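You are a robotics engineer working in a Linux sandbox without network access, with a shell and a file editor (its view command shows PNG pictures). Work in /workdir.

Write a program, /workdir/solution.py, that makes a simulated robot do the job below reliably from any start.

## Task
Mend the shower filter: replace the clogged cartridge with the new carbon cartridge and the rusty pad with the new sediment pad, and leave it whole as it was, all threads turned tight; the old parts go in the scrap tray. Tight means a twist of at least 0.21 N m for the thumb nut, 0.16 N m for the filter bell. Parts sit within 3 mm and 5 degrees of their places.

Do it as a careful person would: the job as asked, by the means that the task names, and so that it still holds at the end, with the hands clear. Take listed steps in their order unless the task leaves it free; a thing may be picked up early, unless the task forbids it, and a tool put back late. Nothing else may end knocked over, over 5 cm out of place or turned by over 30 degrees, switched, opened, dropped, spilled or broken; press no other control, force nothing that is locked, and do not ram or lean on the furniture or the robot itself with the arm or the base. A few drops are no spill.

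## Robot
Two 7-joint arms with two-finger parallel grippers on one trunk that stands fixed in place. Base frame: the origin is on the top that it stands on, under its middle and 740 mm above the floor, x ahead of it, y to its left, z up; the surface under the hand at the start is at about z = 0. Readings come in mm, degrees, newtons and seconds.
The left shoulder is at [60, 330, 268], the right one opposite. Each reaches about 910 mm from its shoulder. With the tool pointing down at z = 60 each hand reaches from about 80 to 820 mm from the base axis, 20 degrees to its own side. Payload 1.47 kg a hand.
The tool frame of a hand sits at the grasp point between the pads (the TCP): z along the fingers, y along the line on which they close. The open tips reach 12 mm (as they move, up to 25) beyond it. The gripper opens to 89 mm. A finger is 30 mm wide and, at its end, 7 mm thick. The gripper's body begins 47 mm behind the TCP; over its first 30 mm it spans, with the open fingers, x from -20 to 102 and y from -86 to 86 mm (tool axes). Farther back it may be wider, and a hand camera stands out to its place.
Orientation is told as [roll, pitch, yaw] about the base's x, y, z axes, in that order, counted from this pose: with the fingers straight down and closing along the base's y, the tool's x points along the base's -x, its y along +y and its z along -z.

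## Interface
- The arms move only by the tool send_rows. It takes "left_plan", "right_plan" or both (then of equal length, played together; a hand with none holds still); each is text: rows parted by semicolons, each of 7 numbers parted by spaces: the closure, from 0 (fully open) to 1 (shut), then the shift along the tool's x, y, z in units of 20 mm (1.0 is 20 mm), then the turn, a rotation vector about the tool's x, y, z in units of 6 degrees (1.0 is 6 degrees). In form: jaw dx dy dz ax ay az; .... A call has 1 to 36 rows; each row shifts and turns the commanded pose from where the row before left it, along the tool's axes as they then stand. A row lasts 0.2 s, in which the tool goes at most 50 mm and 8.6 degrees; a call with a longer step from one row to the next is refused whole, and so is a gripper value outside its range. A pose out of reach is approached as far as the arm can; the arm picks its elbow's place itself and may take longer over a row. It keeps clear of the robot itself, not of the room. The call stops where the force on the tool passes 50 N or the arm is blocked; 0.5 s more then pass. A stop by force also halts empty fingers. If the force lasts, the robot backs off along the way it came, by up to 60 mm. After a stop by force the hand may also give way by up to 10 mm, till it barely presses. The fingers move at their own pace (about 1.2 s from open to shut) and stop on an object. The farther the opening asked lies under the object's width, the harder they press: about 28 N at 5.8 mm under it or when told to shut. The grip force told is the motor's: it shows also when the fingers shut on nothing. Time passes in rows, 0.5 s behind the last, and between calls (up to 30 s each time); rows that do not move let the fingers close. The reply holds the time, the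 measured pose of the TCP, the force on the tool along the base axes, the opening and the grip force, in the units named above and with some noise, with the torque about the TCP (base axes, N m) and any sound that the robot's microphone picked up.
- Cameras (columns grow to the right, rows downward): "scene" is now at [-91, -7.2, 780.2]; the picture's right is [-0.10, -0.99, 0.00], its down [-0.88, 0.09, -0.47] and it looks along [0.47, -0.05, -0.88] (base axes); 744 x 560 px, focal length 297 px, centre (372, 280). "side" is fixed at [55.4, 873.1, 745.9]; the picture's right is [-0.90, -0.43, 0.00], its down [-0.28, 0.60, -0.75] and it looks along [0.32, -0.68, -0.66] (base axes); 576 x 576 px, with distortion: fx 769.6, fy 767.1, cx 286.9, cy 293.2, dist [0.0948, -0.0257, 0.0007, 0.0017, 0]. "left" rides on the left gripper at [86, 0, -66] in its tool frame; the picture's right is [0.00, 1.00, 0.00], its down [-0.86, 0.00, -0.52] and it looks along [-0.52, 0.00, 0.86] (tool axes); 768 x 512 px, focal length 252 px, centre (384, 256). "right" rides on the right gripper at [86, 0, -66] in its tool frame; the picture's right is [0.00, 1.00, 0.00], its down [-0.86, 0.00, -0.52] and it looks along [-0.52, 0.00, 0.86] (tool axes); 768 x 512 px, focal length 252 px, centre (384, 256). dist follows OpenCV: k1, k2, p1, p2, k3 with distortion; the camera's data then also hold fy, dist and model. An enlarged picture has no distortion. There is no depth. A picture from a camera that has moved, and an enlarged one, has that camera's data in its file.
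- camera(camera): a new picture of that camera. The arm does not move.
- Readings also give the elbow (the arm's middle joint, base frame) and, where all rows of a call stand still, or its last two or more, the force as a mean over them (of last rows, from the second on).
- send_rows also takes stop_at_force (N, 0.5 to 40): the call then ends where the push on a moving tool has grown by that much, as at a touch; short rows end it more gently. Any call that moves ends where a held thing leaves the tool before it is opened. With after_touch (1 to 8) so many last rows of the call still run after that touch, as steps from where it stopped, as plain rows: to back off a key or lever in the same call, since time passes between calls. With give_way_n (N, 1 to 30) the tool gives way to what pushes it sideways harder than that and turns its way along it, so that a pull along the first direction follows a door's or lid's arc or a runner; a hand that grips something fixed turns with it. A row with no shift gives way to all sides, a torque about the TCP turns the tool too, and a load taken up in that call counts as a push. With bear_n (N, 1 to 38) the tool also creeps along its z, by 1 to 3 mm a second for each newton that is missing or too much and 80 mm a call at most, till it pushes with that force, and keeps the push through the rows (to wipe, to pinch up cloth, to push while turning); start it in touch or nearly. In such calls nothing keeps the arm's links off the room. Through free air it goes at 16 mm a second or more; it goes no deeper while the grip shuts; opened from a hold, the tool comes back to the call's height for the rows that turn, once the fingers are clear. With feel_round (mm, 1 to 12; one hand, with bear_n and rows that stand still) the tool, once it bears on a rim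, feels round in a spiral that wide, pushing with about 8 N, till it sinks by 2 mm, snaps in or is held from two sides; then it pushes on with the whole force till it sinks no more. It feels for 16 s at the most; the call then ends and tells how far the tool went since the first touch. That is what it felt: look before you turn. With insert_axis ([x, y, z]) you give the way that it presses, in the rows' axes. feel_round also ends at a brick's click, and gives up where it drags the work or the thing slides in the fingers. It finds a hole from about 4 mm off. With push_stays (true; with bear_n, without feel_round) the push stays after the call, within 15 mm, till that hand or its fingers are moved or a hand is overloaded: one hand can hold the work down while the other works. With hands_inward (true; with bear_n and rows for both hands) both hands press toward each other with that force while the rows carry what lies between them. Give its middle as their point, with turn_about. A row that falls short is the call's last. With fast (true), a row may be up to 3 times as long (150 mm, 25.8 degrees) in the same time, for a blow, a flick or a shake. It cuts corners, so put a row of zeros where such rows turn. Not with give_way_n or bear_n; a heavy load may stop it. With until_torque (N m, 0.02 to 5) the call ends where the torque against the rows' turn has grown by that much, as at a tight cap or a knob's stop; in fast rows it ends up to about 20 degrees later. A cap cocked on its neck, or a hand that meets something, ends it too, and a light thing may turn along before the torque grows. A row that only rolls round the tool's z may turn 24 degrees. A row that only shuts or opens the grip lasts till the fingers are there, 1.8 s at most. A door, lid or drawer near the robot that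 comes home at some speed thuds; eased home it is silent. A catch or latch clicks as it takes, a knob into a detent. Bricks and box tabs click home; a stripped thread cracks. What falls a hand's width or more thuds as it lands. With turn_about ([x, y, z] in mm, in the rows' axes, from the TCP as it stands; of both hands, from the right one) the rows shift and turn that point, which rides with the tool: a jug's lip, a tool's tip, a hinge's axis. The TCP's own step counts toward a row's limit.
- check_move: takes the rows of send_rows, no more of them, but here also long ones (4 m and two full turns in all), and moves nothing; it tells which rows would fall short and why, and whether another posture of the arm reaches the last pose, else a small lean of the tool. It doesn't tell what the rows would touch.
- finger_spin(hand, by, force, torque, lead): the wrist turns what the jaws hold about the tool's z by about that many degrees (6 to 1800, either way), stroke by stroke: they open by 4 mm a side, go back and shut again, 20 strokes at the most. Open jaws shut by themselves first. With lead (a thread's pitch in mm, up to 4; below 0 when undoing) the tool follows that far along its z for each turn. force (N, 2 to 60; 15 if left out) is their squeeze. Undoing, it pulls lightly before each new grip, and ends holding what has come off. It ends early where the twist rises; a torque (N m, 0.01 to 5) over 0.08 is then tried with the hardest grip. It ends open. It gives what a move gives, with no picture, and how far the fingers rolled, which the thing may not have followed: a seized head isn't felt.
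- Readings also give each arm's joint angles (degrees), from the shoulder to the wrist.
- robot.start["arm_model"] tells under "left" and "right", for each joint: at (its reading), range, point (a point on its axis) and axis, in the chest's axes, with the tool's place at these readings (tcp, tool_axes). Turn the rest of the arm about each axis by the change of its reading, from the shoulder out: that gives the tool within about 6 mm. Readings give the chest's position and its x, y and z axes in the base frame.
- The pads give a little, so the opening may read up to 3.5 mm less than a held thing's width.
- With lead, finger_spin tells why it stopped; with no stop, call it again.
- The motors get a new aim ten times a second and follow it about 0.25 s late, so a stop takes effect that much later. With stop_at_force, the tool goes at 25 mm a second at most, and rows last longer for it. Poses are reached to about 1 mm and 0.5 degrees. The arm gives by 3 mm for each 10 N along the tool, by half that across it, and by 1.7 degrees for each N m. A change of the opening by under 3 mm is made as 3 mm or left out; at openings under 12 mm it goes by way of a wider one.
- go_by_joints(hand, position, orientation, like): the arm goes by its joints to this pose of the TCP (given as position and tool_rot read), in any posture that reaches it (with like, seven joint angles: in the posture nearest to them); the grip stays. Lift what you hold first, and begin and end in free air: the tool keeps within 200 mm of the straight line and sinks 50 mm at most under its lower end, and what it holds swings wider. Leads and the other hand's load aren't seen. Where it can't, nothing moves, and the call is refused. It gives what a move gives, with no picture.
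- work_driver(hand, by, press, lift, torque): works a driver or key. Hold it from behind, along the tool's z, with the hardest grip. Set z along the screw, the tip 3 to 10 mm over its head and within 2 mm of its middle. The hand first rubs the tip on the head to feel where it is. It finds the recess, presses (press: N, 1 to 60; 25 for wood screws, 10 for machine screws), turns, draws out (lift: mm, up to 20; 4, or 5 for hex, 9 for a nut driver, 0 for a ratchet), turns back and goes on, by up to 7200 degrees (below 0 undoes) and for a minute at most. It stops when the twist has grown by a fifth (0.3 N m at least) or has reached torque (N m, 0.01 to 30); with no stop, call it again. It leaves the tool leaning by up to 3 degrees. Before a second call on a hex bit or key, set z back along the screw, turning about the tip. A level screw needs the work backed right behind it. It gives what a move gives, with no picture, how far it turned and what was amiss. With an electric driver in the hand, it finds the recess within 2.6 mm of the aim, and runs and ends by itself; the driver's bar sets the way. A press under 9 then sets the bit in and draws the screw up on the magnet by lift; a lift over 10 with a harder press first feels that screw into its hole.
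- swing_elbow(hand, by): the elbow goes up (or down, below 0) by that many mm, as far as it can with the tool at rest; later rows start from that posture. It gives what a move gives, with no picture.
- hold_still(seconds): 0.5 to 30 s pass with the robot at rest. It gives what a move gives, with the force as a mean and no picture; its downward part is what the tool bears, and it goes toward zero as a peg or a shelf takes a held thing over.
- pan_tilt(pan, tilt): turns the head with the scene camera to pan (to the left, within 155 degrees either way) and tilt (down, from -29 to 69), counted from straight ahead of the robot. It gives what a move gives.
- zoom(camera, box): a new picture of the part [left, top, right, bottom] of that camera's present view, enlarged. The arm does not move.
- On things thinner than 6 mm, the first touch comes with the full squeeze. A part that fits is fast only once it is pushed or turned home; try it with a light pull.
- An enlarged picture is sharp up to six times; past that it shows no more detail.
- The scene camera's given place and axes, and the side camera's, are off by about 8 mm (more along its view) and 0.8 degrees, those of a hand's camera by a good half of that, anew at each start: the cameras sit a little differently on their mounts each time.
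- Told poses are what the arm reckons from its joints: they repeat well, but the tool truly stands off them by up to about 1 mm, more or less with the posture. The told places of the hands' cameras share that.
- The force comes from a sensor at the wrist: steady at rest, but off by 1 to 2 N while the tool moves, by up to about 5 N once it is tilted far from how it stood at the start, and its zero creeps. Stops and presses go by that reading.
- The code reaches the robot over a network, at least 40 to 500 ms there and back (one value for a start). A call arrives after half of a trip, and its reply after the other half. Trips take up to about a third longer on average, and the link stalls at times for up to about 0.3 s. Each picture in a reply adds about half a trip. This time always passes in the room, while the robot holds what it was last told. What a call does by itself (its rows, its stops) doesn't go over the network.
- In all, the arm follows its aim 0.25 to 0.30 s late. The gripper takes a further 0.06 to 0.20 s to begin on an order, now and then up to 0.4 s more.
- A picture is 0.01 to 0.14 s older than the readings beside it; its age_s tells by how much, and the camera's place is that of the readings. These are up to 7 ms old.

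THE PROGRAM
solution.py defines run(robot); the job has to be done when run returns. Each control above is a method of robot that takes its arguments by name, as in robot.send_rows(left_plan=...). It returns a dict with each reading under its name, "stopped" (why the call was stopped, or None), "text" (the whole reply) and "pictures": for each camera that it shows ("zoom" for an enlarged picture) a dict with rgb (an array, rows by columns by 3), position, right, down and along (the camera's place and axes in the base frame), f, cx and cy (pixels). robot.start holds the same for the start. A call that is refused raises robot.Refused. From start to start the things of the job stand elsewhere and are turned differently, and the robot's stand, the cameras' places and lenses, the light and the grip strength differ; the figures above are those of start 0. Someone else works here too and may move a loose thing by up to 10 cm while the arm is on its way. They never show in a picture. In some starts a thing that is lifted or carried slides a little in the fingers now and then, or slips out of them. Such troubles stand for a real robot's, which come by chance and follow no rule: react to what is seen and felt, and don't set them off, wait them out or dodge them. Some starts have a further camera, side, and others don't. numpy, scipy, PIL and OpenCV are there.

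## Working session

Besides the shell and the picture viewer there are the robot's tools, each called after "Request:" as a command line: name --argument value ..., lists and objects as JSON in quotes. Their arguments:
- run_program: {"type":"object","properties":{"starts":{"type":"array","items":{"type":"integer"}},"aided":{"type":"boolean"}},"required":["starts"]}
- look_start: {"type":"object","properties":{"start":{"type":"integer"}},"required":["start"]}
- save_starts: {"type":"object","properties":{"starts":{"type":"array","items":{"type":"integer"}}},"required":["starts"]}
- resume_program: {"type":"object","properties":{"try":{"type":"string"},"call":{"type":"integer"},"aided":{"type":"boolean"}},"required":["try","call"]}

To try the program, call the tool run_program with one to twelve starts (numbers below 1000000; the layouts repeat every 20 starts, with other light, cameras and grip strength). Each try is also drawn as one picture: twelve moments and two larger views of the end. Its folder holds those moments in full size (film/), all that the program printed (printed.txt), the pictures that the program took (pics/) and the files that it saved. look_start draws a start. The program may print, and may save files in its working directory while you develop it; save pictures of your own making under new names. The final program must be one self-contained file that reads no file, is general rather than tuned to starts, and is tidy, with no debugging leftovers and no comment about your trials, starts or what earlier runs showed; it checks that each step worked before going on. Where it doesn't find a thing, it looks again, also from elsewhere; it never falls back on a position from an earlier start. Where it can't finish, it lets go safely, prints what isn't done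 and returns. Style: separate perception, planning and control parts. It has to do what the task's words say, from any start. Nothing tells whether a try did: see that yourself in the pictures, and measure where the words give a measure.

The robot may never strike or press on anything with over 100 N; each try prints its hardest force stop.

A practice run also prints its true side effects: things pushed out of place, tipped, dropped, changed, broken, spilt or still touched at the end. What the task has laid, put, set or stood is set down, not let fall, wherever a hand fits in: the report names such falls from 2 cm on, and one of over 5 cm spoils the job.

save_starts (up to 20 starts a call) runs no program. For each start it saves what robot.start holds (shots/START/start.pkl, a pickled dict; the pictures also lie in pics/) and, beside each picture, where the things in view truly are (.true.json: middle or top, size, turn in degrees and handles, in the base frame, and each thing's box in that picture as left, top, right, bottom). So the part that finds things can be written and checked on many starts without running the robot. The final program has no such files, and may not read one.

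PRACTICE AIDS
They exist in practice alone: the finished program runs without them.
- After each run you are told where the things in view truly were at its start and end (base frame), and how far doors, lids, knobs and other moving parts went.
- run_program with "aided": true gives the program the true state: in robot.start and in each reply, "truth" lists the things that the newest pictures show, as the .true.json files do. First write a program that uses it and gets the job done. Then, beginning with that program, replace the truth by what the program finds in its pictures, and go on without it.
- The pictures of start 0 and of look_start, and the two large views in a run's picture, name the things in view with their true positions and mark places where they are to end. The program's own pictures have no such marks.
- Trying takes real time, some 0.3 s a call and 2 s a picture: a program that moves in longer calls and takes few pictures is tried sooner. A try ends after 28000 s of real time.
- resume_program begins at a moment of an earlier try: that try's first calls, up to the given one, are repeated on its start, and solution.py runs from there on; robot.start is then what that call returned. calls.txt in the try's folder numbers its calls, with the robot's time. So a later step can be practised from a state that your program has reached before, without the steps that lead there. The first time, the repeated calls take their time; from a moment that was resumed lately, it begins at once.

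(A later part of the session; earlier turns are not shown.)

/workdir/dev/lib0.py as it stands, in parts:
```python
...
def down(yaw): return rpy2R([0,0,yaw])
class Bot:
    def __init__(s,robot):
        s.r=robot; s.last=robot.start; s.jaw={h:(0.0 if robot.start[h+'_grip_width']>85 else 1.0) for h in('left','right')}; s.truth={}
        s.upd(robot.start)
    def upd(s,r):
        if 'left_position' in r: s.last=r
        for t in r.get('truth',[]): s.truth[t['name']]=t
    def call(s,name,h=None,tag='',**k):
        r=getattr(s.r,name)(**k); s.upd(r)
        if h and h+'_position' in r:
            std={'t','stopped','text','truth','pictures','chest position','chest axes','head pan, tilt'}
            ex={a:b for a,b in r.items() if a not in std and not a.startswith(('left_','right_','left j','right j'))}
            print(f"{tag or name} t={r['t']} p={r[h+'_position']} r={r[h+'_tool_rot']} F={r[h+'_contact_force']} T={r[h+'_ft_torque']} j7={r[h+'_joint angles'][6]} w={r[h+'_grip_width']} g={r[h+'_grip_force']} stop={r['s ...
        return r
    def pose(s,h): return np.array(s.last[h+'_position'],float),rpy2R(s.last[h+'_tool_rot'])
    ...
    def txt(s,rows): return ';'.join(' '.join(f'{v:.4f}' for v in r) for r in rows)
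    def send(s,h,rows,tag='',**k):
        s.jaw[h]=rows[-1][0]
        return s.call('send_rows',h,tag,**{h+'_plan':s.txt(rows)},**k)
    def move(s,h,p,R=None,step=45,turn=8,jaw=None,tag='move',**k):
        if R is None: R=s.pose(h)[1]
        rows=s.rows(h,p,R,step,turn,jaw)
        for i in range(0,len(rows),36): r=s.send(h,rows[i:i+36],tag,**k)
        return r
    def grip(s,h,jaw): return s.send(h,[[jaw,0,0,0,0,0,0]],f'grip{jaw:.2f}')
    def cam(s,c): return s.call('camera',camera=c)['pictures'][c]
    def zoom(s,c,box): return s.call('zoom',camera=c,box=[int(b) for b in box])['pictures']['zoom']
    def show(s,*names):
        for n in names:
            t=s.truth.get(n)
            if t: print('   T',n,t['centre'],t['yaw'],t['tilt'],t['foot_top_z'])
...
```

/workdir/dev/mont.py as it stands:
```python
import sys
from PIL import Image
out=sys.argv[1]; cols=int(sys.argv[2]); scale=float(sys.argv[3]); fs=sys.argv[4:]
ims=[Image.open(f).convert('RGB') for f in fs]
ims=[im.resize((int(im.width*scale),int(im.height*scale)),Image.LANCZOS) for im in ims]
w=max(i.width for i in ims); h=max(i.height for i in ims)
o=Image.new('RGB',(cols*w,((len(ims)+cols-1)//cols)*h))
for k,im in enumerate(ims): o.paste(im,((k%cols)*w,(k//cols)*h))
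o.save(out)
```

```bash
cd /workdir; head -22 runs/004_start0/printed.txt | cut -c1-330; ls runs/004_start0/pics | grep png | tr '\n' ' '; ls runs/004_start0/film
```

```text
finger_spin t=119.3 p=[204.5, 23.0, 183.1] r=[0.0, -0.1, -131.6] F=[0.1, 0.5, 0.3] T=[-0.07, 0.02, 0.0] j7=95.3 w=50.8 g=0.0 stop=None {'fingers rolled': -180.0, 'strokes': 3}
   T filter bell [205.0, 23.0, 108.0] -176.0 0 [42.0, 173.0]
finger_spin t=141.3 p=[204.6, 23.2, 184.1] r=[0.1, -0.3, -131.6] F=[0.4, 0.2, 0.3] T=[-0.03, 0.07, 0.0] j7=94.7 w=50.8 g=0.1 stop=None {'fingers rolled': -180.0, 'strokes': 3}
   T filter bell [205.0, 23.0, 109.0] 4.0 0 [43.0, 174.0]
finger_spin t=160.4 p=[204.4, 23.7, 189.8] r=[0.4, -0.3, -131.3] F=[0.6, 0.0, -1.3] T=[0.0, 0.08, 0.0] j7=94.7 w=34.0 g=27.6 stop=it has come off its thread and is still held {'fingers rolled': -180.0, 'strokes': 3}
   T filter bell [205.0, 24.0, 114.0] -175.0 0 [49.0, 180.0]
[61.7, -26.7, -24.0, 124.4, -10.6, 80.3, -138.2]
right_elbow: [37.0, -417.9, 551.1]
chest position: [-0.0, -0.0, 268.0]
chest axes: [[1.0, 0.0, 0.0], [0.0, 1.0, 0.0], [0.0, 0.0, 1.0]]
head pan, tilt: [-6.0, 61.9]
fingers rolled: -180.0
strokes: 3
stopped: it has come off its thread and is still held
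hold_still t=162.4 p=[204.4, 23.7, 189.7] r=[0.4, -0.3, -131.3] F=[0.2, 0.4, -1.2] T=[-0.06, 0.04, -0.01] j7=94.7 w=34.0 g=28.1 stop=None {}
move t=163.8 p=[204.9, 23.2, 209.9] r=[0.4, -0.3, -131.3] F=[0.2, 0.0, -0.9] T=[-0.01, 0.04, -0.01] j7=94.7 w=34.0 g=28.2 stop=None {}
   T filter bell [205.0, 23.0, 134.0] -175.0 0 [69.0, 200.0]
move t=165.6 p=[205.8, 23.7, 300.0] r=[0.4, -0.3, -131.2] F=[0.1, 0.3, -1.1] T=[-0.05, 0.01, -0.01] j7=94.8 w=33.7 g=27.4 stop=None {}
   T filter bell [206.0, 24.0, 224.0] -171.0 0 [158.0, 290.0]
move t=169.6 p=[204.8, 22.3, 299.4] r=[0.2, -0.1, -14.5] F=[0.5, 0.5, -1.2] T=[-0.08, 0.08, 0.0] j7=175.3 w=33.7 g=27.4 stop=None {'left hand out of reach, approached as far as the arm can': "row 16 (row 16: the arm would meet the robot's body; short by 0.0 mm and 7.0 degrees)"}
hold_still t=171.4 p=[204.5, 22.5, 299.5] r=[0.2, -0.1, -14.6] F=[0.3, 0.4, -1.1] T=[-0.06, 0.04, 0.0] j7=175.3 w=33.7 g=27.3 stop=None {}
move t=173.0 p=[119.1, 150.0, 299.3] r=[-0.3, 0.2, 0.0] F=[0.5, 0.4, -0.9] T=[-0.04, 0.07, -0.01] j7=167.4 w=33.7 g=27.8 stop=None {}
043_left.png 046_scene.png 049_scene.png 052_scene.png 053_left.png 056_scene.png 058_scene.png 060_left.png 062_zoom.png 064_zoom.png 068_scene.png 071_scene.png 073_left.png 074_zoom.png 075_zoom.png 00_0s.png
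01_12s.png
02_23s.png
03_34s.png
04_76s.png
05_119s.png
06_141s.png
07_160s.png
08_164s.png
09_166s.png
10_175s.png
11_179s.png
```

View /workdir/runs/004_start0/film.png

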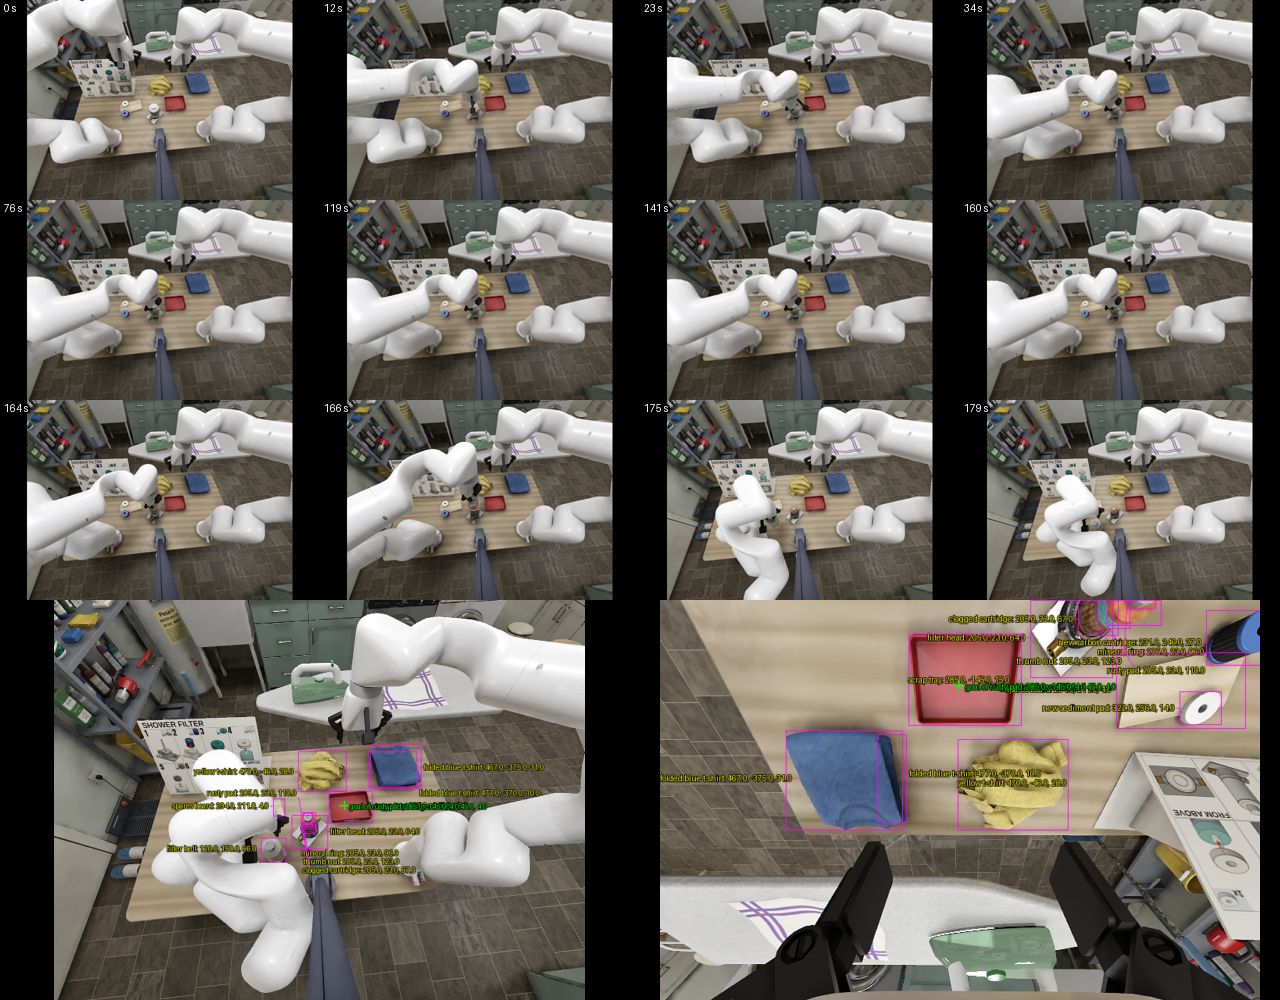

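```bash
cd /workdir; python3 dev/mont.py v/a.png 3 0.8 runs/004_start0/pics/062_zoom.png runs/004_start0/pics/064_zoom.png runs/004_start0/pics/075_zoom.png runs/004_start0/pics/060_left.png  runs/004_start0/pics/073_left.png
```

```text
(no output)
```

View /workdir/v/a.png

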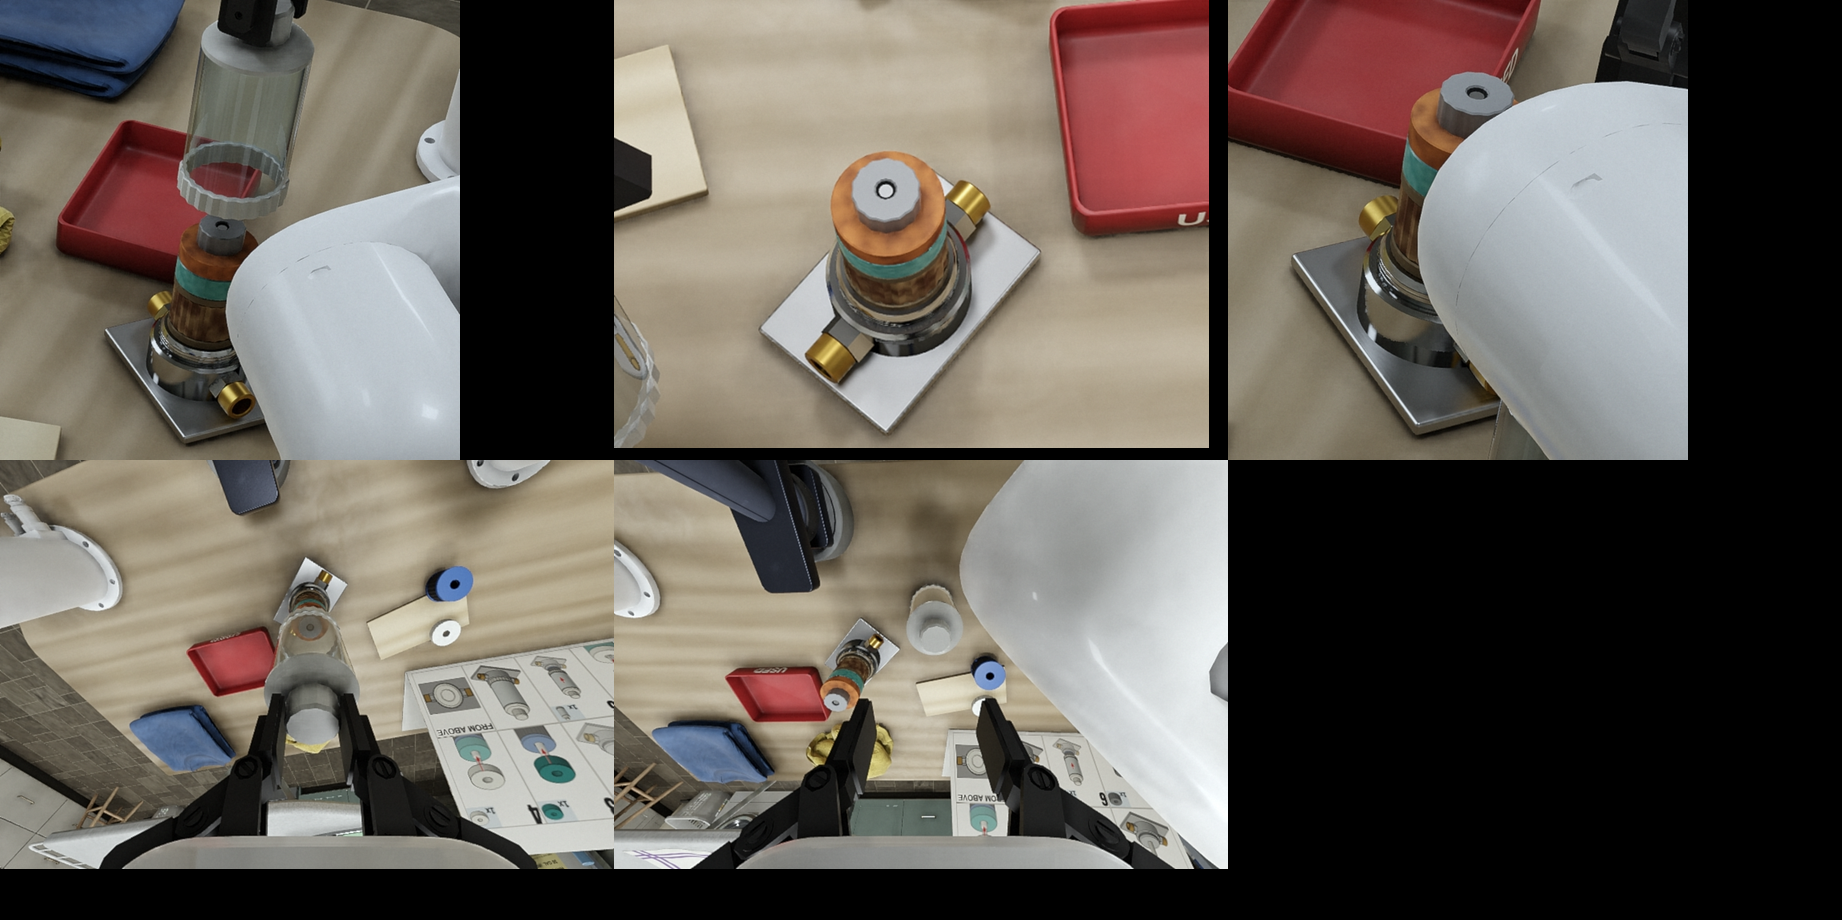

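```bash
cd /workdir; python3 - <<'E'
import pickle
for i in range(20):
    s=pickle.load(open(f'shots/{i}/start.pkl','rb'))
    print(i,[(c,p['f'],p['rgb'].shape[:2],p.get('dist') is not None) for c,p in s['pictures'].items() if c!='side'],s['left_grip_width'],s['left_joint angles'][6],s['right_joint angles'][6])
E
cat >> dev/lib0.py <<'E'
SH={'left':np.array([60,330.]),'right':np.array([60,-330.])}; SG={'left':1,'right':-1}
def wrap(a): return (a+180)%360-180
def radial(h,p): d=np.array(p[:2])-SH[h]; return math.degrees(math.atan2(d[1],d[0]))
def Raz(az): return down(az-180)
def az_now(b,h):
    p,R=b.pose(h); a=math.degrees(math.atan2(R[1,0],R[0,0])); g=radial(h,p)+SG[h]*b.last[h+'_joint angles'][6]
    return g+wrap(a-g)
def path_rows(b,h,pts,step=45,turn=8,jaw=None):
    p,R=b.pose(h); az=az_now(b,h); jaw=b.jaw[h] if jaw is None else jaw; rows=[]
    for q,a in pts:
        q=np.array(q,float); n=max(1,math.ceil(np.linalg.norm(q-p)/step),math.ceil(abs(a-az)/turn)); p0,a0=p,az
        for i in range(1,n+1):
            pi=p0+(q-p0)*i/n; Ri=Raz(a0+(a-a0)*i/n)
            rows.append([jaw,*(R.T@(pi-p)/20),*(np.degrees(Rot.from_matrix(R.T@Ri).as_rotvec())/6)]); p,R=pi,Ri
        az=a
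    return rows
def go(b,h,p,az=None,step=45,turn=8,jaw=None,tag='go',**k):
    az=az_now(b,h) if az is None else az
    rows=path_rows(b,h,[(p,az)],step,turn,jaw)
    for i in range(0,len(rows),36): r=b.send(h,rows[i:i+36],tag,**k)
    if any('out of reach' in a for a in r): raise RuntimeError('reach')
    return r
def settle(b,h,p,az=None):
    for i in range(3):
        if np.linalg.norm(b.pose(h)[0]-p)<0.35: break
        az=az_now(b,h) if az is None else az
        b.send(h,path_rows(b,h,[(p,az)])+[[b.jaw[h],0,0,0,0,0,0]],'settle')
E
cat > dev/e3.py <<'E'
def run(robot):
    b=Bot(robot); h='right'
    go(b,'left',[250,560,420],radial('left',[250,560])-120)
    x,y=205,23; ra=radial(h,[x,y])
    go(b,h,[x,y,300],ra+90)
    for (px,py) in [(136,194),(181,260),(192,276),(238,472),(232,337),(107,-114),(145,-22),(184,-208),(232,-168),(189,-124),(280,-193),(130,-90)]:
        for rel in (-90,0,90):
            a=radial(h,[px,py])+rel
            rows=path_rows(b,h,[([px,py,200],a),([px,py,130],a),([px,py,80],a),([px,py,30],a)],step=1000,turn=1000)
            r=robot.check_move(right_plan=b.txt(rows)); print((px,py),round(np.linalg.norm(np.array([px,py])-SH[h])),rel,r['text'][:170])
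    go(b,h,[x,y,230],ra+90,jaw=0.4); b.cam(h)
    go(b,h,[x,y,200],ra-140)
    go(b,h,[x,y,176],step=20); settle(b,h,np.array([x,y,176.]))
    z=176.
    for k in range(5):
        b.grip(h,1)
        try:
            b.send(h,[[1,0,0,-2.5*23/360/20,0,0,-23/6]]*12,'undo')
        except robot.Refused as e:
            print('refused',e); b.send(h,[[1,0,0,-2.5*8/360/20,0,0,-8/6]]*35,'undo')
        print(b.last[h+'_joint angles'])
        b.cam('scene'); b.show('filter bell')
        p=b.pose(h)[0]
        r=b.send(h,[[1,0,0,-1/20,0,0,0]]*4,'pull',stop_at_force=4)
        if not r['stopped']: break
        b.move(h,p)
        b.grip(h,0.5)
        b.send(h,[[0.5,0,0,0,0,0,23/6]]*12,'back')
        settle(b,h,np.array([x,y,p[2]]))
    go(b,h,[x,y,295],step=20)
    go(b,h,[130,140,295],ra+90)
    go(b,h,[130,140,150])
    go(b,h,[130,140,130],step=3,stop_at_force=3); b.cam('scene'); b.show('filter bell')
    b.grip(h,0.4); go(b,h,[130,140,220]); go(b,h,[x,y,200]); b.cam(h); b.zoom(h,[284,130,484,330])
E
cat dev/lib0.py dev/e3.py > solution.py
```

```text
0 [('scene', 297.3, (560, 744), False), ('right', 252.0, (512, 768), False), ('left', 252.0, (512, 768), False)] 88.7 -139.2 -138.2
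1 [('scene', 284.5, (560, 744), False), ('right', 252.0, (512, 768), False), ('left', 252.0, (512, 768), False)] 88.8 145.1 -139.1
2 [('scene', 340.5, (560, 744), False), ('right', 252.0, (512, 768), False), ('left', 252.0, (512, 768), False)] 88.7 -141.1 -137.7
3 [('scene', 291.8, (560, 744), False), ('right', 252.0, (512, 768), False), ('left', 252.0, (512, 768), False)] 88.9 -156.9 -145.2
4 [('scene', 344.9, (560, 744), False), ('right', 252.0, (512, 768), False), ('left', 252.0, (512, 768), False)] 88.9 -141.0 -138.2
5 [('scene', 310.1, (560, 744), False), ('right', 252.0, (512, 768), False), ('left', 252.0, (512, 768), False)] 88.8 -137.5 -139.8
6 [('scene', 327.2, (560, 744), False), ('right', 252.0, (512, 768), False), ('left', 252.0, (512, 768), False)] 88.8 -149.3 -138.2
7 [('scene', 299.5, (560, 744), False), ('right', 252.0, (512, 768), False), ('left', 252.0, (512, 768), False)] 88.8 -127.9 164.4
8 [('scene', 284.3, (560, 744), False), ('right', 252.0, (512, 768), False), ('left', 252.0, (512, 768), False)] 88.8 -138.4 -138.0
9 [('scene', 296.7, (560, 744), False), ('right', 252.0, (512, 768), False), ('left', 252.0, (512, 768), False)] 88.8 156.8 -141.4
10 [('scene', 368.2, (560, 744), False), ('right', 252.0, (512, 768), False), ('left', 252.0, (512, 768), False)] 88.8 -140.9 -138.0
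11 [('scene', 307.5, (560, 744), False), ('right', 252.0, (512, 768), False), ('left', 252.0, (512, 768), False)] 88.8 146.6 -129.5
12 [('scene', 361.7, (560, 744), False), ('right', 252.0, (512, 768), False), ('left', 252.0, (512, 768), False)] 88.9 -137.4 -155.3
13 [('scene', 329.0, (560, 744), False), ('right', 252.0, (512, 768), False), ('left', 252.0, (512, 768), False)] 88.9 -149.6 -140.2
14 [('scene', 279.3, (560, 744), False), ('right', 252.0, (512, 768), False), ('left', 252.0, (512, 768), False)] 88.9 -139.4 -141.8
15 [('scene', 384.6, (560, 744), False), ('right', 252.0, (512, 768), False), ('left', 252.0, (512, 768), False)] 88.8 -150.5 -139.9
16 [('scene', 319.3, (560, 744), False), ('right', 252.0, (512, 768), False), ('left', 252.0, (512, 768), False)] 88.8 -149.7 -141.5
17 [('scene', 303.6, (560, 744), False), ('right', 252.0, (512, 768), False), ('left', 252.0, (512, 768), False)] 88.8 -141.2 -138.4
18 [('scene', 373.4, (560, 744), False), ('right', 252.0, (512, 768), False), ('left', 252.0, (512, 768), False)] 88.8 164.2 -141.1
19 [('scene', 339.4, (560, 744), False), ('right', 252.0, (512, 768), False), ('left', 252.0, (512, 768), False)] 88.8 -138.9 -138.3
```

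Request:
run_program --starts '[0]' --aided true

```text
start 0: the program ran to its end; ended at 82 s after 89 calls; force stops 0; side effects: none; picture: runs/005_start0/film.png
truly, at the start (base frame, mm): filter head middle [205.0, 23.0, 64.0], turned -45.0 degrees; new carbon cartridge middle [231.0, 246.0, 27.0], turned -54.0 degrees; mineral ring middle [205.0, 23.0, 96.0], turned -45.0 degrees; new sediment pad middle [322.0, 256.0, 14.0], turned 78.0 degrees; thumb nut middle [205.0, 23.0, 123.0], turned -45.0 degrees; filter bell middle [205.0, 23.0, 102.0], turned -45.0 degrees; clogged cartridge middle [205.0, 23.0, 67.0], turned -45.0 degrees; rusty pad middle [205.0, 23.0, 110.0], turned -45.0 degrees; scrap top [285.0, -145.0, 4.0], turned -90.0 degrees; scrap tray middle [285.0, -145.0, 15.0], turned -90.0 degrees; yellow t-shirt middle [470.0, -46.0, 28.0], its own corners (two of the hem, then the upper outer ends) [[407.0, -28.0, 2.0], [436.0, -115.0, 2.0], [466.0, -142.0, 1.0], [426.0, 36.0, 1.0]], the middle of its top edge [570.0, -67.0, 2.0], 20% lying open; spares board middle [294.0, 211.0, 4.0], turned -77.0 degrees; folded blue t-shirt middle [467.0, -375.0, 31.0], turned -89.0 degrees; folded blue t-shirt middle [477.0, -370.0, 10.0], turned -91.0 degrees; shower filter leaflet middle [509.0, 392.0, 133.0], turned -93.0 degrees
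truly, at the end (base frame, mm): filter head middle [203.0, 21.0, 64.0], turned -41.0 degrees; new carbon cartridge middle [231.0, 246.0, 27.0], turned -54.0 degrees; mineral ring middle [203.0, 21.0, 96.0], turned -41.0 degrees; new sediment pad middle [322.0, 256.0, 14.0], turned 78.0 degrees; thumb nut middle [203.0, 21.0, 123.0], turned -41.0 degrees; filter bell middle [130.0, 138.0, 66.0], turned -66.0 degrees; clogged cartridge middle [203.0, 21.0, 67.0], turned -41.0 degrees; rusty pad middle [203.0, 21.0, 110.0], turned -41.0 degrees; scrap top [285.0, -145.0, 4.0], turned -90.0 degrees; scrap tray middle [285.0, -145.0, 15.0], turned -90.0 degrees; spares board middle [294.0, 211.0, 4.0], turned -77.0 degrees; yellow t-shirt middle [470.0, -46.0, 28.0], its own corners (two of the hem, then the upper outer ends) [[407.0, -28.0, 2.0], [436.0, -115.0, 2.0], [466.0, -142.0, 1.0], [426.0, 36.0, 1.0]], the middle of its top edge [570.0, -67.0, 2.0], 20% lying open
 g=28.0 stop=None {}
grip0.50 t=59.0 p=[203.2, 22.2, 181.8] r=[0.0, 0.0, 23.8] F=[0.1, -0.2, 0.0] T=[0.02, 0.01, 0.0] j7=-135.7 w=44.9 g=0.0 stop=None {}
back t=62.0 p=[205.3, 22.5, 182.2] r=[-0.2, -0.2, 107.3] F=[-0.3, -0.1, 0.2] T=[0.02, -0.06, 0.0] j7=132.1 w=44.9 g=0.0 stop=None {}
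settle t=63.0 p=[205.6, 23.9, 181.8] r=[-0.2, -0.2, 107.6] F=[-0.3, 0.0, 0.2] T=[0.0, -0.05, 0.0] j7=132.0 w=44.9 g=0.0 stop=None {}
settle t=64.0 p=[204.4, 23.3, 182.4] r=[-0.1, 0.2, 107.1] F=[-0.3, -0.2, 0.0] T=[0.02, -0.05, 0.01] j7=132.8 w=44.9 g=0.0 stop=None {}
settle t=65.0 p=[206.0, 22.9, 181.4] r=[0.4, 0.1, 107.5] F=[-0.1, 0.0, 0.2] T=[0.0, -0.02, 0.0] j7=131.9 w=44.9 g=0.0 stop=None {}
grip1.00 t=66.3 p=[204.0, 22.4, 181.8] r=[0.5, 0.1, 107.7] F=[-3.9, -0.6, 1.6] T=[-0.02, -0.04, 0.01] j7=131.8 w=34.0 g=28.1 stop=None {}
undo t=69.3 p=[205.1, 22.0, 183.6] r=[0.3, 0.6, 23.3] F=[-1.6, 0.4, 0.4] T=[0.0, 0.12, 0.0] j7=-136.4 w=34.0 g=28.3 stop=None {}
[67.7, -13.7, -0.4, 138.9, 0.6, 55.0, -136.4]
   T filter bell [204.0, 21.0, 109.0] -21.0 1 [43.0, 175.0]
pull t=70.9 p=[205.3, 22.9, 188.0] r=[0.1, 0.3, 23.2] F=[-0.3, 0.1, -1.5] T=[-0.03, -0.05, 0.0] j7=-135.8 w=34.0 g=27.9 stop=None {}
go t=72.7 p=[205.1, 22.1, 295.1] r=[0.0, 0.1, 23.4] F=[-0.4, 0.1, -1.1] T=[-0.01, -0.07, 0.0] j7=-136.0 w=34.0 g=28.3 stop=None {}
go t=74.7 p=[129.9, 140.6, 294.6] r=[0.3, -0.1, -22.1] F=[-0.3, 0.2, -1.2] T=[-0.04, -0.05, 0.01] j7=-76.4 w=34.0 g=28.0 stop=None {}
go t=76.1 p=[130.1, 139.4, 149.8] r=[-0.3, 0.2, -22.1] F=[0.0, -0.2, -1.1] T=[0.03, -0.01, 0.01] j7=-75.1 w=34.0 g=28.1 stop=None {}
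go t=77.8 p=[130.0, 140.2, 140.3] r=[-0.2, -0.3, -22.1] F=[0.0, -0.2, 0.4] T=[-0.03, -0.03, 0.0] j7=-74.2 w=34.0 g=27.3 stop=stopped in row 6 (right hand): the force on the tool changed by as much as was asked; the commanded pose now lies on the row's line, as far along as the tool got {'stopped in row 6 (right hand)': "the force on the tool changed by as much as was asked; the commanded pose now lies on the row's line, as far along as the tool got"}
   T filter bell [130.0, 139.0, 66.0] -66.0 1 [0.0, 132.0]
grip0.40 t=79.2 p=[130.0, 140.3, 140.3] r=[-0.2, -0.3, -22.1] F=[0.1, 0.1, 0.0] T=[-0.01, 0.01, 0.0] j7=-74.1 w=52.9 g=0.0 stop=None {}
go t=80.2 p=[129.8, 138.7, 220.2] r=[0.5, -0.1, -22.1] F=[-0.2, 0.2, 0.0] T=[-0.03, -0.03, 0.0] j7=-75.9 w=52.9 g=0.0 stop=None {}
go t=81.6 p=[204.8, 22.9, 199.9] r=[-0.1, 0.3, -22.1] F=[0.1, 0.2, -0.1] T=[-0.05, 0.02, 0.0] j7=-92.5 w=52.9 g=0.1 stop=None {}
```

```bash
cd /workdir; cut -c1-260 runs/005_start0/printed.txt
```

```text
go t=3.4 p=[249.7, 560.7, 419.9] r=[-0.1, 0.2, 110.5] F=[-0.1, 0.6, 0.3] T=[-0.06, -0.01, 0.0] j7=-88.4 w=88.7 g=0.0 stop=None {}
go t=5.5 p=[204.9, 23.1, 300.1] r=[0.0, 0.1, -22.6] F=[0.0, 0.2, -0.1] T=[-0.03, 0.0, 0.0] j7=-90.0 w=88.7 g=0.1 stop=None {}
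(136, 194) 529 -90 every row is in reach
(136, 194) 529 0 right hand would fall short: row 1, 2, 3, 4 (row 1: the arm would meet the other arm; short by 12.0 mm and 4.0 degrees; another posture of the arm reaches the last pose)
(136, 194) 529 90 right hand would fall short: row 1, 2, 3, 4 (row 1: the arm would meet the other arm; short by 30.0 mm and 2.0 degrees; another posture of the arm reaches the last pose)
(181, 260) 602 -90 every row is in reach
(181, 260) 602 0 right hand would fall short: row 1, 2, 3, 4 (row 1: the arm would meet the other arm; short by 27.0 mm and 8.0 degrees; no clear posture reaches the last pose from here; 
(181, 260) 602 90 right hand would fall short: row 1, 2, 3, 4 (row 1: the arm would meet the other arm; short by 52.0 mm and 2.0 degrees; no clear posture reaches the last pose from here; 
(192, 276) 620 -90 every row is in reach
(192, 276) 620 0 right hand would fall short: row 1, 2, 3, 4 (row 1: the arm would meet the other arm; short by 31.0 mm and 9.0 degrees; no clear posture reaches the last pose from here; 
(192, 276) 620 90 right hand would fall short: row 1, 2, 3, 4 (row 1: the arm would meet the other arm; short by 58.0 mm and 2.0 degrees; no clear posture reaches the last pose from here; 
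(238, 472) 822 -90 right hand would fall short: row 1, 2, 3, 4 (row 1: the arm is stretched; short by 135.0 mm and 49.0 degrees; no clear posture reaches the last pose from here)
(238, 472) 822 0 right hand would fall short: row 1, 2, 3, 4 (row 1: the arm is stretched; short by 135.0 mm and 23.0 degrees; no clear posture reaches the last pose from here)
(238, 472) 822 90 right hand would fall short: row 1, 2, 3, 4 (row 1: the arm is stretched; short by 135.0 mm and 3.0 degrees; no clear posture reaches the last pose from here)
(232, 337) 689 -90 every row is in reach
(232, 337) 689 0 every row is in reach
(232, 337) 689 90 right hand would fall short: row 1, 2, 3, 4 (row 1: the arm would meet the other arm; short by 47.0 mm and 1.0 degrees; no clear posture reaches the last pose from here; 
(107, -114) 221 -90 every row is in reach
(107, -114) 221 0 every row is in reach
(107, -114) 221 90 every row is in reach
(145, -22) 320 -90 every row is in reach
(145, -22) 320 0 every row is in reach
(145, -22) 320 90 every row is in reach
(184, -208) 174 -90 right hand would fall short: row 1, 2, 3, 4 (row 1: joint 2, 7 at its end (1 is at the shoulder); short by 18.0 mm and 11.0 degrees; another posture of the arm reaches th
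(184, -208) 174 0 right hand would fall short: row 4 (row 4: the arm would meet the robot's body; short by 25.0 mm and 0.0 degrees; another posture of the arm reaches the last pose)
(184, -208) 174 90 right hand would fall short: row 4 (row 4: the arm would meet the robot's body; short by 9.0 mm and 0.0 degrees; another posture of the arm reaches the last pose)
(232, -168) 236 -90 right hand would fall short: row 1, 2, 3, 4 (row 1: joint 2, 7 at its end (1 is at the shoulder); short by 20.0 mm and 14.0 degrees; another posture of the arm reaches th
(232, -168) 236 0 every row is in reach
(232, -168) 236 90 every row is in reach
(189, -124) 243 -90 right hand would fall short: row 1, 2, 3, 4 (row 1: joint 2, 7 at its end (1 is at the shoulder); short by 18.0 mm and 17.0 degrees; another posture of the arm reaches th
(189, -124) 243 0 every row is in reach
(189, -124) 243 90 every row is in reach
(280, -193) 259 -90 right hand would fall short: row 1, 2, 3, 4 (row 1: joint 2, 7 at its end (1 is at the shoulder); short by 25.0 mm and 14.0 degrees; another posture of the arm reaches th
(280, -193) 259 0 every row is in reach
(280, -193) 259 90 every row is in reach
(130, -90) 250 -90 every row is in reach
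(130, -90) 250 0 every row is in reach
(130, -90) 250 90 every row is in reach
go t=10.2 p=[205.4, 22.6, 229.3] r=[-0.3, 0.0, -22.1] F=[-0.3, 0.4, -0.2] T=[-0.06, -0.04, 0.0] j7=-90.6 w=52.9 g=0.0 stop=None {}
go t=16.8 p=[205.5, 22.8, 200.4] r=[-0.3, 0.0, 107.5] F=[-0.1, 0.0, 0.1] T=[0.0, -0.01, 0.01] j7=132.4 w=52.9 g=0.0 stop=None {}
go t=17.8 p=[205.0, 22.9, 176.6] r=[0.1, -0.2, 107.6] F=[-0.1, 0.2, -0.5] T=[-0.05, -0.01, 0.01] j7=132.4 w=52.9 g=0.0 stop=None {}
settle t=18.9 p=[205.1, 23.9, 175.5] r=[0.1, -0.2, 107.6] F=[0.0, 0.4, -0.3] T=[-0.07, 0.01, 0.0] j7=132.6 w=52.9 g=0.0 stop=None {}
settle t=19.9 p=[205.1, 23.1, 177.1] r=[-0.2, 0.4, 107.6] F=[-0.2, 0.4, -0.1] T=[-0.07, -0.03, 0.0] j7=133.2 w=52.9 g=0.0 stop=None {}
settle t=20.9 p=[204.9, 22.9, 175.7] r=[0.1, -0.3, 107.6] F=[-0.2, 0.2, 0.3] T=[-0.04, -0.03, 0.0] j7=132.4 w=52.9 g=0.0 stop=None {}
grip1.00 t=22.3 p=[205.4, 23.0, 175.8] r=[0.0, -0.3, 107.6] F=[1.7, 0.9, 0.4] T=[-0.04, -0.03, -0.01] j7=132.4 w=33.7 g=28.0 stop=None {}
undo t=25.4 p=[202.5, 22.7, 177.9] r=[0.1, 0.4, 23.9] F=[-4.6, -0.3, 1.6] T=[0.05, 0.02, -0.03] j7=-135.8 w=33.7 g=27.7 stop=None {}
[69.8, -13.4, -1.9, 139.7, -0.1, 53.9, -135.8]
   T filter bell [203.0, 22.0, 104.0] -128.0 0 [38.0, 169.0]
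pull t=26.9 p=[201.9, 21.9, 177.9] r=[0.2, 0.3, 24.1] F=[-2.6, -0.5, 0.7] T=[0.06, -0.04, -0.01] j7=-136.0 w=33.7 g=27.8 stop=stopped in row 4 (right hand): the force on the tool changed by as much as was asked; the commanded pose now lies on the row's line, a
move t=27.7 p=[202.7, 22.9, 178.3] r=[0.0, 0.5, 23.9] F=[-4.8, -0.8, 2.4] T=[-0.1, 0.33, 0.03] j7=-135.9 w=33.7 g=28.2 stop=None {}
grip0.50 t=29.9 p=[202.1, 22.5, 178.0] r=[0.1, 0.3, 23.9] F=[-0.4, 0.0, -0.1] T=[0.0, -0.07, 0.0] j7=-135.8 w=44.9 g=0.1 stop=None {}
back t=32.9 p=[205.8, 22.4, 178.5] r=[0.1, -0.3, 107.4] F=[-0.3, 0.1, 0.1] T=[-0.02, -0.05, 0.01] j7=132.3 w=44.9 g=0.1 stop=None {}
settle t=33.9 p=[204.6, 24.5, 177.4] r=[-0.2, 0.3, 107.7] F=[0.0, -0.1, -0.2] T=[0.01, 0.0, 0.0] j7=133.3 w=44.9 g=0.1 stop=None {}
settle t=34.9 p=[205.6, 22.5, 178.4] r=[0.1, -0.4, 107.1] F=[-0.1, 0.2, 0.0] T=[-0.04, -0.02, 0.01] j7=132.6 w=44.9 g=0.0 stop=None {}
settle t=35.9 p=[204.7, 23.0, 177.2] r=[0.3, 0.1, 107.7] F=[-0.1, 0.2, -0.3] T=[-0.04, -0.02, 0.0] j7=132.6 w=44.9 g=0.0 stop=None {}
grip1.00 t=37.4 p=[202.9, 22.6, 177.8] r=[0.1, 0.3, 107.8] F=[-3.8, -0.6, 1.4] T=[-0.01, 0.08, -0.01] j7=132.8 w=33.2 g=28.3 stop=None {}
undo t=40.4 p=[203.1, 22.5, 179.4] r=[0.1, 0.1, 23.8] F=[-2.8, -0.2, -1.5] T=[0.32, 0.24, -0.01] j7=-135.9 w=33.2 g=27.7 stop=None {}
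[68.4, -13.7, -0.5, 139.7, 0.1, 54.0, -135.9]
   T filter bell [203.0, 22.0, 105.0] 148.0 0 [40.0, 171.0]
pull t=42.0 p=[203.6, 22.7, 179.5] r=[0.1, 0.3, 23.8] F=[-3.3, -0.7, -0.6] T=[0.0, 0.01, 0.01] j7=-136.1 w=33.2 g=27.2 stop=stopped in row 4 (right hand): the force on the tool changed by as much as was asked; the commanded pose now lies on the row's line, as 
move t=42.8 p=[203.6, 22.7, 179.5] r=[0.1, 0.3, 23.8] F=[-3.2, -0.7, -0.5] T=[-0.01, 0.02, 0.02] j7=-136.1 w=33.2 g=28.2 stop=None {}
grip0.50 t=44.0 p=[204.3, 22.5, 179.5] r=[-0.2, -0.2, 23.8] F=[0.0, -0.3, -0.3] T=[0.03, 0.0, 0.0] j7=-135.7 w=44.9 g=0.0 stop=None {}
back t=47.0 p=[204.4, 22.9, 180.3] r=[0.0, 0.1, 107.5] F=[-0.2, -0.2, -0.1] T=[0.02, -0.04, 0.0] j7=132.5 w=44.9 g=0.0 stop=None {}
settle t=48.1 p=[204.0, 22.9, 178.6] r=[0.1, 0.2, 107.8] F=[-0.3, 0.1, -0.1] T=[-0.02, -0.05, 0.0] j7=132.3 w=44.9 g=0.0 stop=None {}
settle t=49.1 p=[205.2, 22.9, 179.1] r=[0.1, 0.2, 107.3] F=[-0.1, 0.1, 0.1] T=[-0.01, -0.01, 0.0] j7=132.6 w=44.9 g=0.0 stop=None {}
settle t=50.1 p=[205.0, 22.7, 179.6] r=[-0.1, -0.3, 107.3] F=[0.0, 0.1, -0.1] T=[-0.02, -0.01, 0.0] j7=132.2 w=44.9 g=0.0 stop=None {}
grip1.00 t=51.5 p=[203.6, 22.7, 180.4] r=[0.1, -0.2, 107.7] F=[-4.9, -0.3, 1.5] T=[-0.05, 0.03, 0.03] j7=131.9 w=33.7 g=27.5 stop=None {}
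undo t=54.6 p=[203.4, 22.4, 182.0] r=[0.0, 0.2, 23.6] F=[-4.5, -2.0, 1.6] T=[-0.2, 0.24, -0.04] j7=-135.7 w=33.7 g=27.6 stop=None {}
[68.9, -13.8, -1.1, 139.3, -0.2, 54.5, -135.7]
   T filter bell [203.0, 22.0, 107.0] 64.0 0 [42.0, 173.0]
pull t=56.0 p=[203.2, 22.1, 181.9] r=[0.0, 0.0, 23.7] F=[-2.7, -0.4, 0.2] T=[0.03, -0.01, -0.02] j7=-135.7 w=33.7 g=27.6 stop=stopped in row 3 (right hand): the force on the tool changed by as much as was asked; the commanded pose now lies on the row's line, a
move t=56.8 p=[203.8, 22.7, 182.1] r=[-0.1, 0.2, 23.8] F=[-3.9, -1.3, 0.9] T=[-0.03, 0.07, -0.01] j7=-135.9 w=33.7 g=28.0 stop=None {}
grip0.50 t=59.0 p=[203.2, 22.2, 181.8] r=[0.0, 0.0, 23.8] F=[0.1, -0.2, 0.0] T=[0.02, 0.01, 0.0] j7=-135.7 w=44.9 g=0.0 stop=None {}
back t=62.0 p=[205.3, 22.5, 182.2] r=[-0.2, -0.2, 107.3] F=[-0.3, -0.1, 0.2] T=[0.02, -0.06, 0.0] j7=132.1 w=44.9 g=0.0 stop=None {}
settle t=63.0 p=[205.6, 23.9, 181.8] r=[-0.2, -0.2, 107.6] F=[-0.3, 0.0, 0.2] T=[0.0, -0.05, 0.0] j7=132.0 w=44.9 g=0.0 stop=None {}
settle t=64.0 p=[204.4, 23.3, 182.4] r=[-0.1, 0.2, 107.1] F=[-0.3, -0.2, 0.0] T=[0.02, -0.05, 0.01] j7=132.8 w=44.9 g=0.0 stop=None {}
settle t=65.0 p=[206.0, 22.9, 181.4] r=[0.4, 0.1, 107.5] F=[-0.1, 0.0, 0.2] T=[0.0, -0.02, 0.0] j7=131.9 w=44.9 g=0.0 stop=None {}
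grip1.00 t=66.3 p=[204.0, 22.4, 181.8] r=[0.5, 0.1, 107.7] F=[-3.9, -0.6, 1.6] T=[-0.02, -0.04, 0.01] j7=131.8 w=34.0 g=28.1 stop=None {}
undo t=69.3 p=[205.1, 22.0, 183.6] r=[0.3, 0.6, 23.3] F=[-1.6, 0.4, 0.4] T=[0.0, 0.12, 0.0] j7=-136.4 w=34.0 g=28.3 stop=None {}
[67.7, -13.7, -0.4, 138.9, 0.6, 55.0, -136.4]
   T filter bell [204.0, 21.0, 109.0] -21.0 1 [43.0, 175.0]
pull t=70.9 p=[205.3, 22.9, 188.0] r=[0.1, 0.3, 23.2] F=[-0.3, 0.1, -1.5] T=[-0.03, -0.05, 0.0] j7=-135.8 w=34.0 g=27.9 stop=None {}
go t=72.7 p=[205.1, 22.1, 295.1] r=[0.0, 0.1, 23.4] F=[-0.4, 0.1, -1.1] T=[-0.01, -0.07, 0.0] j7=-136.0 w=34.0 g=28.3 stop=None {}
go t=74.7 p=[129.9, 140.6, 294.6] r=[0.3, -0.1, -22.1] F=[-0.3, 0.2, -1.2] T=[-0.04, -0.05, 0.01] j7=-76.4 w=34.0 g=28.0 stop=None {}
go t=76.1 p=[130.1, 139.4, 149.8] r=[-0.3, 0.2, -22.1] F=[0.0, -0.2, -1.1] T=[0.03, -0.01, 0.01] j7=-75.1 w=34.0 g=28.1 stop=None {}
go t=77.8 p=[130.0, 140.2, 140.3] r=[-0.2, -0.3, -22.1] F=[0.0, -0.2, 0.4] T=[-0.03, -0.03, 0.0] j7=-74.2 w=34.0 g=27.3 stop=stopped in row 6 (right hand): the force on the tool changed by as much as was asked; the commanded pose now lies on the row's line, as
   T filter bell [130.0, 139.0, 66.0] -66.0 1 [0.0, 132.0]
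grip0.40 t=79.2 p=[130.0, 140.3, 140.3] r=[-0.2, -0.3, -22.1] F=[0.1, 0.1, 0.0] T=[-0.01, 0.01, 0.0] j7=-74.1 w=52.9 g=0.0 stop=None {}
go t=80.2 p=[129.8, 138.7, 220.2] r=[0.5, -0.1, -22.1] F=[-0.2, 0.2, 0.0] T=[-0.03, -0.03, 0.0] j7=-75.9 w=52.9 g=0.0 stop=None {}
go t=81.6 p=[204.8, 22.9, 199.9] r=[-0.1, 0.3, -22.1] F=[0.1, 0.2, -0.1] T=[-0.05, 0.02, 0.0] j7=-92.5 w=52.9 g=0.1 stop=None {}
```

```bash
cd /workdir; python3 - <<'E'
s=open('dev/lib0.py').read()
s=s.replace("class Bot:","_LOG=open('log.txt','w',buffering=1)\ndef print(*a): _LOG.write(' '.join(str(x) for x in a)+'\\n')\nclass Bot:")
s=s.replace("stop={r['stopped']} {ex}\")","stop={(r['stopped'] or '')[-110:-50] if len(r['stopped'] or '')>120 else r['stopped'] or ''} {({k[:40]:str(v)[:90] for k,v in ex.items() if not k.startswith('stopped in')}) or ''}\".replace(', ',','))")
s=s.replace("    for i in range(3):\n        if np.linalg.norm(b.pose(h)[0]-p)<0.35: break","    for i in range(2):\n        if np.linalg.norm((b.pose(h)[0]-p)[:2])<0.6: break")
open('dev/lib0.py','w').write(s)
E
cat > dev/e4.py <<'E'
def run(robot):
    b=Bot(robot); h='right'; b.jaw[h]=0.4
    b.cam(h); x,y,_=b.truth['filter head']['centre']; ra=radial(h,[x,y])
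    go(b,h,[x,y,170],ra-140,jaw=0.45)
    go(b,h,[x,y,143],step=20); settle(b,h,np.array([x,y,143.]))
    b.cam(h); b.zoom(h,[304,250,464,400])
    for k in range(8):
        b.grip(h,1)
        if k==0:
            for i in range(6):
                b.send(h,[[1,0,0,0,0,0,-1]],'slow',bear_n=12)
            b.cam('scene'); b.show('thumb nut','filter head')
            b.send(h,[[1,0,0,-1.25*23/360/20,0,0,-24/6]]*10,'undo',bear_n=3)
        else: b.send(h,[[1,0,0,-1.25*23/360/20,0,0,-23/6]]*12,'undo')
        b.cam('scene'); b.show('thumb nut','filter head')
        p=b.pose(h)[0]
        r=b.send(h,[[1,0,0,-1/20,0,0,0]]*5,'pull',stop_at_force=4)
        if not r['stopped']: break
        b.grip(h,0.52)
        b.send(h,[[0.52,0,0,0,0,0,23/6]]*12,'back')
    go(b,h,[x,y,175],step=20); b.cam(h); b.zoom(h,[304,200,464,400]); b.zoom('side',[410,200,490,300])
    go(b,h,[320,60,175],ra+90); go(b,h,[320,60,40])
    go(b,h,[320,60,20],step=3,stop_at_force=3); b.cam(h); b.show('thumb nut')
    b.grip(h,0.5); go(b,h,[320,60,180]); go(b,h,[x,y,180],jaw=0.25)
    for name,ztip,dest in (('rusty pad',106,[285,-110]),('mineral ring',91,[280,170]),('clogged cartridge',70,[285,-180])):
        b.cam(h); b.zoom(h,[304,170,464,330]); x,y,_=b.truth['filter head']['centre']
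        go(b,h,[x,y,ztip+22.6],step=20,jaw=0.25); settle(b,h,np.array([x,y,ztip+22.6]))
        b.grip(h,1); b.cam(h)
        for i in range(3):
            b.send(h,[[1,0,0,-1.5/20,0,0,0]]*2,'lift',stop_at_force=8)
        go(b,h,[x,y,190],step=5,stop_at_force=6); b.cam(h); b.show(name,'filter head')
        go(b,h,[*dest,190]); go(b,h,[*dest,65]); go(b,h,[*dest,20],step=4,stop_at_force=3); b.cam(h); b.show(name)
        b.grip(h,0.3); go(b,h,[*dest,190]); go(b,h,[x,y,180],jaw=0.25)
    b.cam(h); b.zoom(h,[324,130,444,330]); b.zoom('side',[400,210,500,330])
E
cat dev/lib0.py dev/e4.py > solution.py
```

```text
(no output)
```

Request:
resume_program --try "005_start0" --call 89 --aided true

```text
start 0: the program ran to its end; ended at 256 s after 127 calls; force stops 0; side effects: none; picture: runs/006_start0/film.png
truly, at the start (base frame, mm): filter head middle [205.0, 23.0, 64.0], turned -45.0 degrees; new carbon cartridge middle [231.0, 246.0, 27.0], turned -54.0 degrees; mineral ring middle [205.0, 23.0, 96.0], turned -45.0 degrees; new sediment pad middle [322.0, 256.0, 14.0], turned 78.0 degrees; thumb nut middle [205.0, 23.0, 123.0], turned -45.0 degrees; filter bell middle [205.0, 23.0, 102.0], turned -45.0 degrees; clogged cartridge middle [205.0, 23.0, 67.0], turned -45.0 degrees; rusty pad middle [205.0, 23.0, 110.0], turned -45.0 degrees; scrap top [285.0, -145.0, 4.0], turned -90.0 degrees; scrap tray middle [285.0, -145.0, 15.0], turned -90.0 degrees; yellow t-shirt middle [470.0, -46.0, 28.0], its own corners (two of the hem, then the upper outer ends) [[407.0, -28.0, 2.0], [436.0, -115.0, 2.0], [466.0, -142.0, 1.0], [426.0, 36.0, 1.0]], the middle of its top edge [570.0, -67.0, 2.0], 20% lying open; spares board middle [294.0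, 211.0, 4.0], turned -77.0 degrees; folded blue t-shirt middle [467.0, -375.0, 31.0], turned -89.0 degrees; folded blue t-shirt middle [477.0, -370.0, 10.0], turned -91.0 degrees; shower filter leaflet middle [509.0, 392.0, 133.0], turned -93.0 degrees
truly, at the end (base frame, mm): filter head middle [202.0, 20.0, 64.0], turned -40.0 degrees; new carbon cartridge middle [231.0, 246.0, 27.0], turned -54.0 degrees; mineral ring middle [280.0, 169.0, 16.0], turned -40.0 degrees; new sediment pad middle [322.0, 256.0, 14.0], turned 78.0 degrees; thumb nut middle [319.0, 59.0, 7.0], turned -45.0 degrees; filter bell middle [130.0, 138.0, 66.0], turned -66.0 degrees; clogged cartridge middle [284.0, -181.0, 25.0], turned -41.0 degrees; rusty pad middle [285.0, -110.0, 10.0], turned -43.0 degrees; scrap top [285.0, -144.0, 4.0], turned -90.0 degrees; scrap tray middle [285.0, -144.0, 15.0], turned -90.0 degrees; spares board middle [294.0, 211.0, 4.0], turned -77.0 degrees; yellow t-shirt middle [470.0, -46.0, 28.0], its own corners (two of the hem, then the upper outer ends) [[407.0, -28.0, 2.0], [436.0, -115.0, 2.0], [466.0, -142.0, 1.0], [426.0, 36.0, 1.0]], the middle of its top edge [570.0, -67.0, 2.0], 20% lying open
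```

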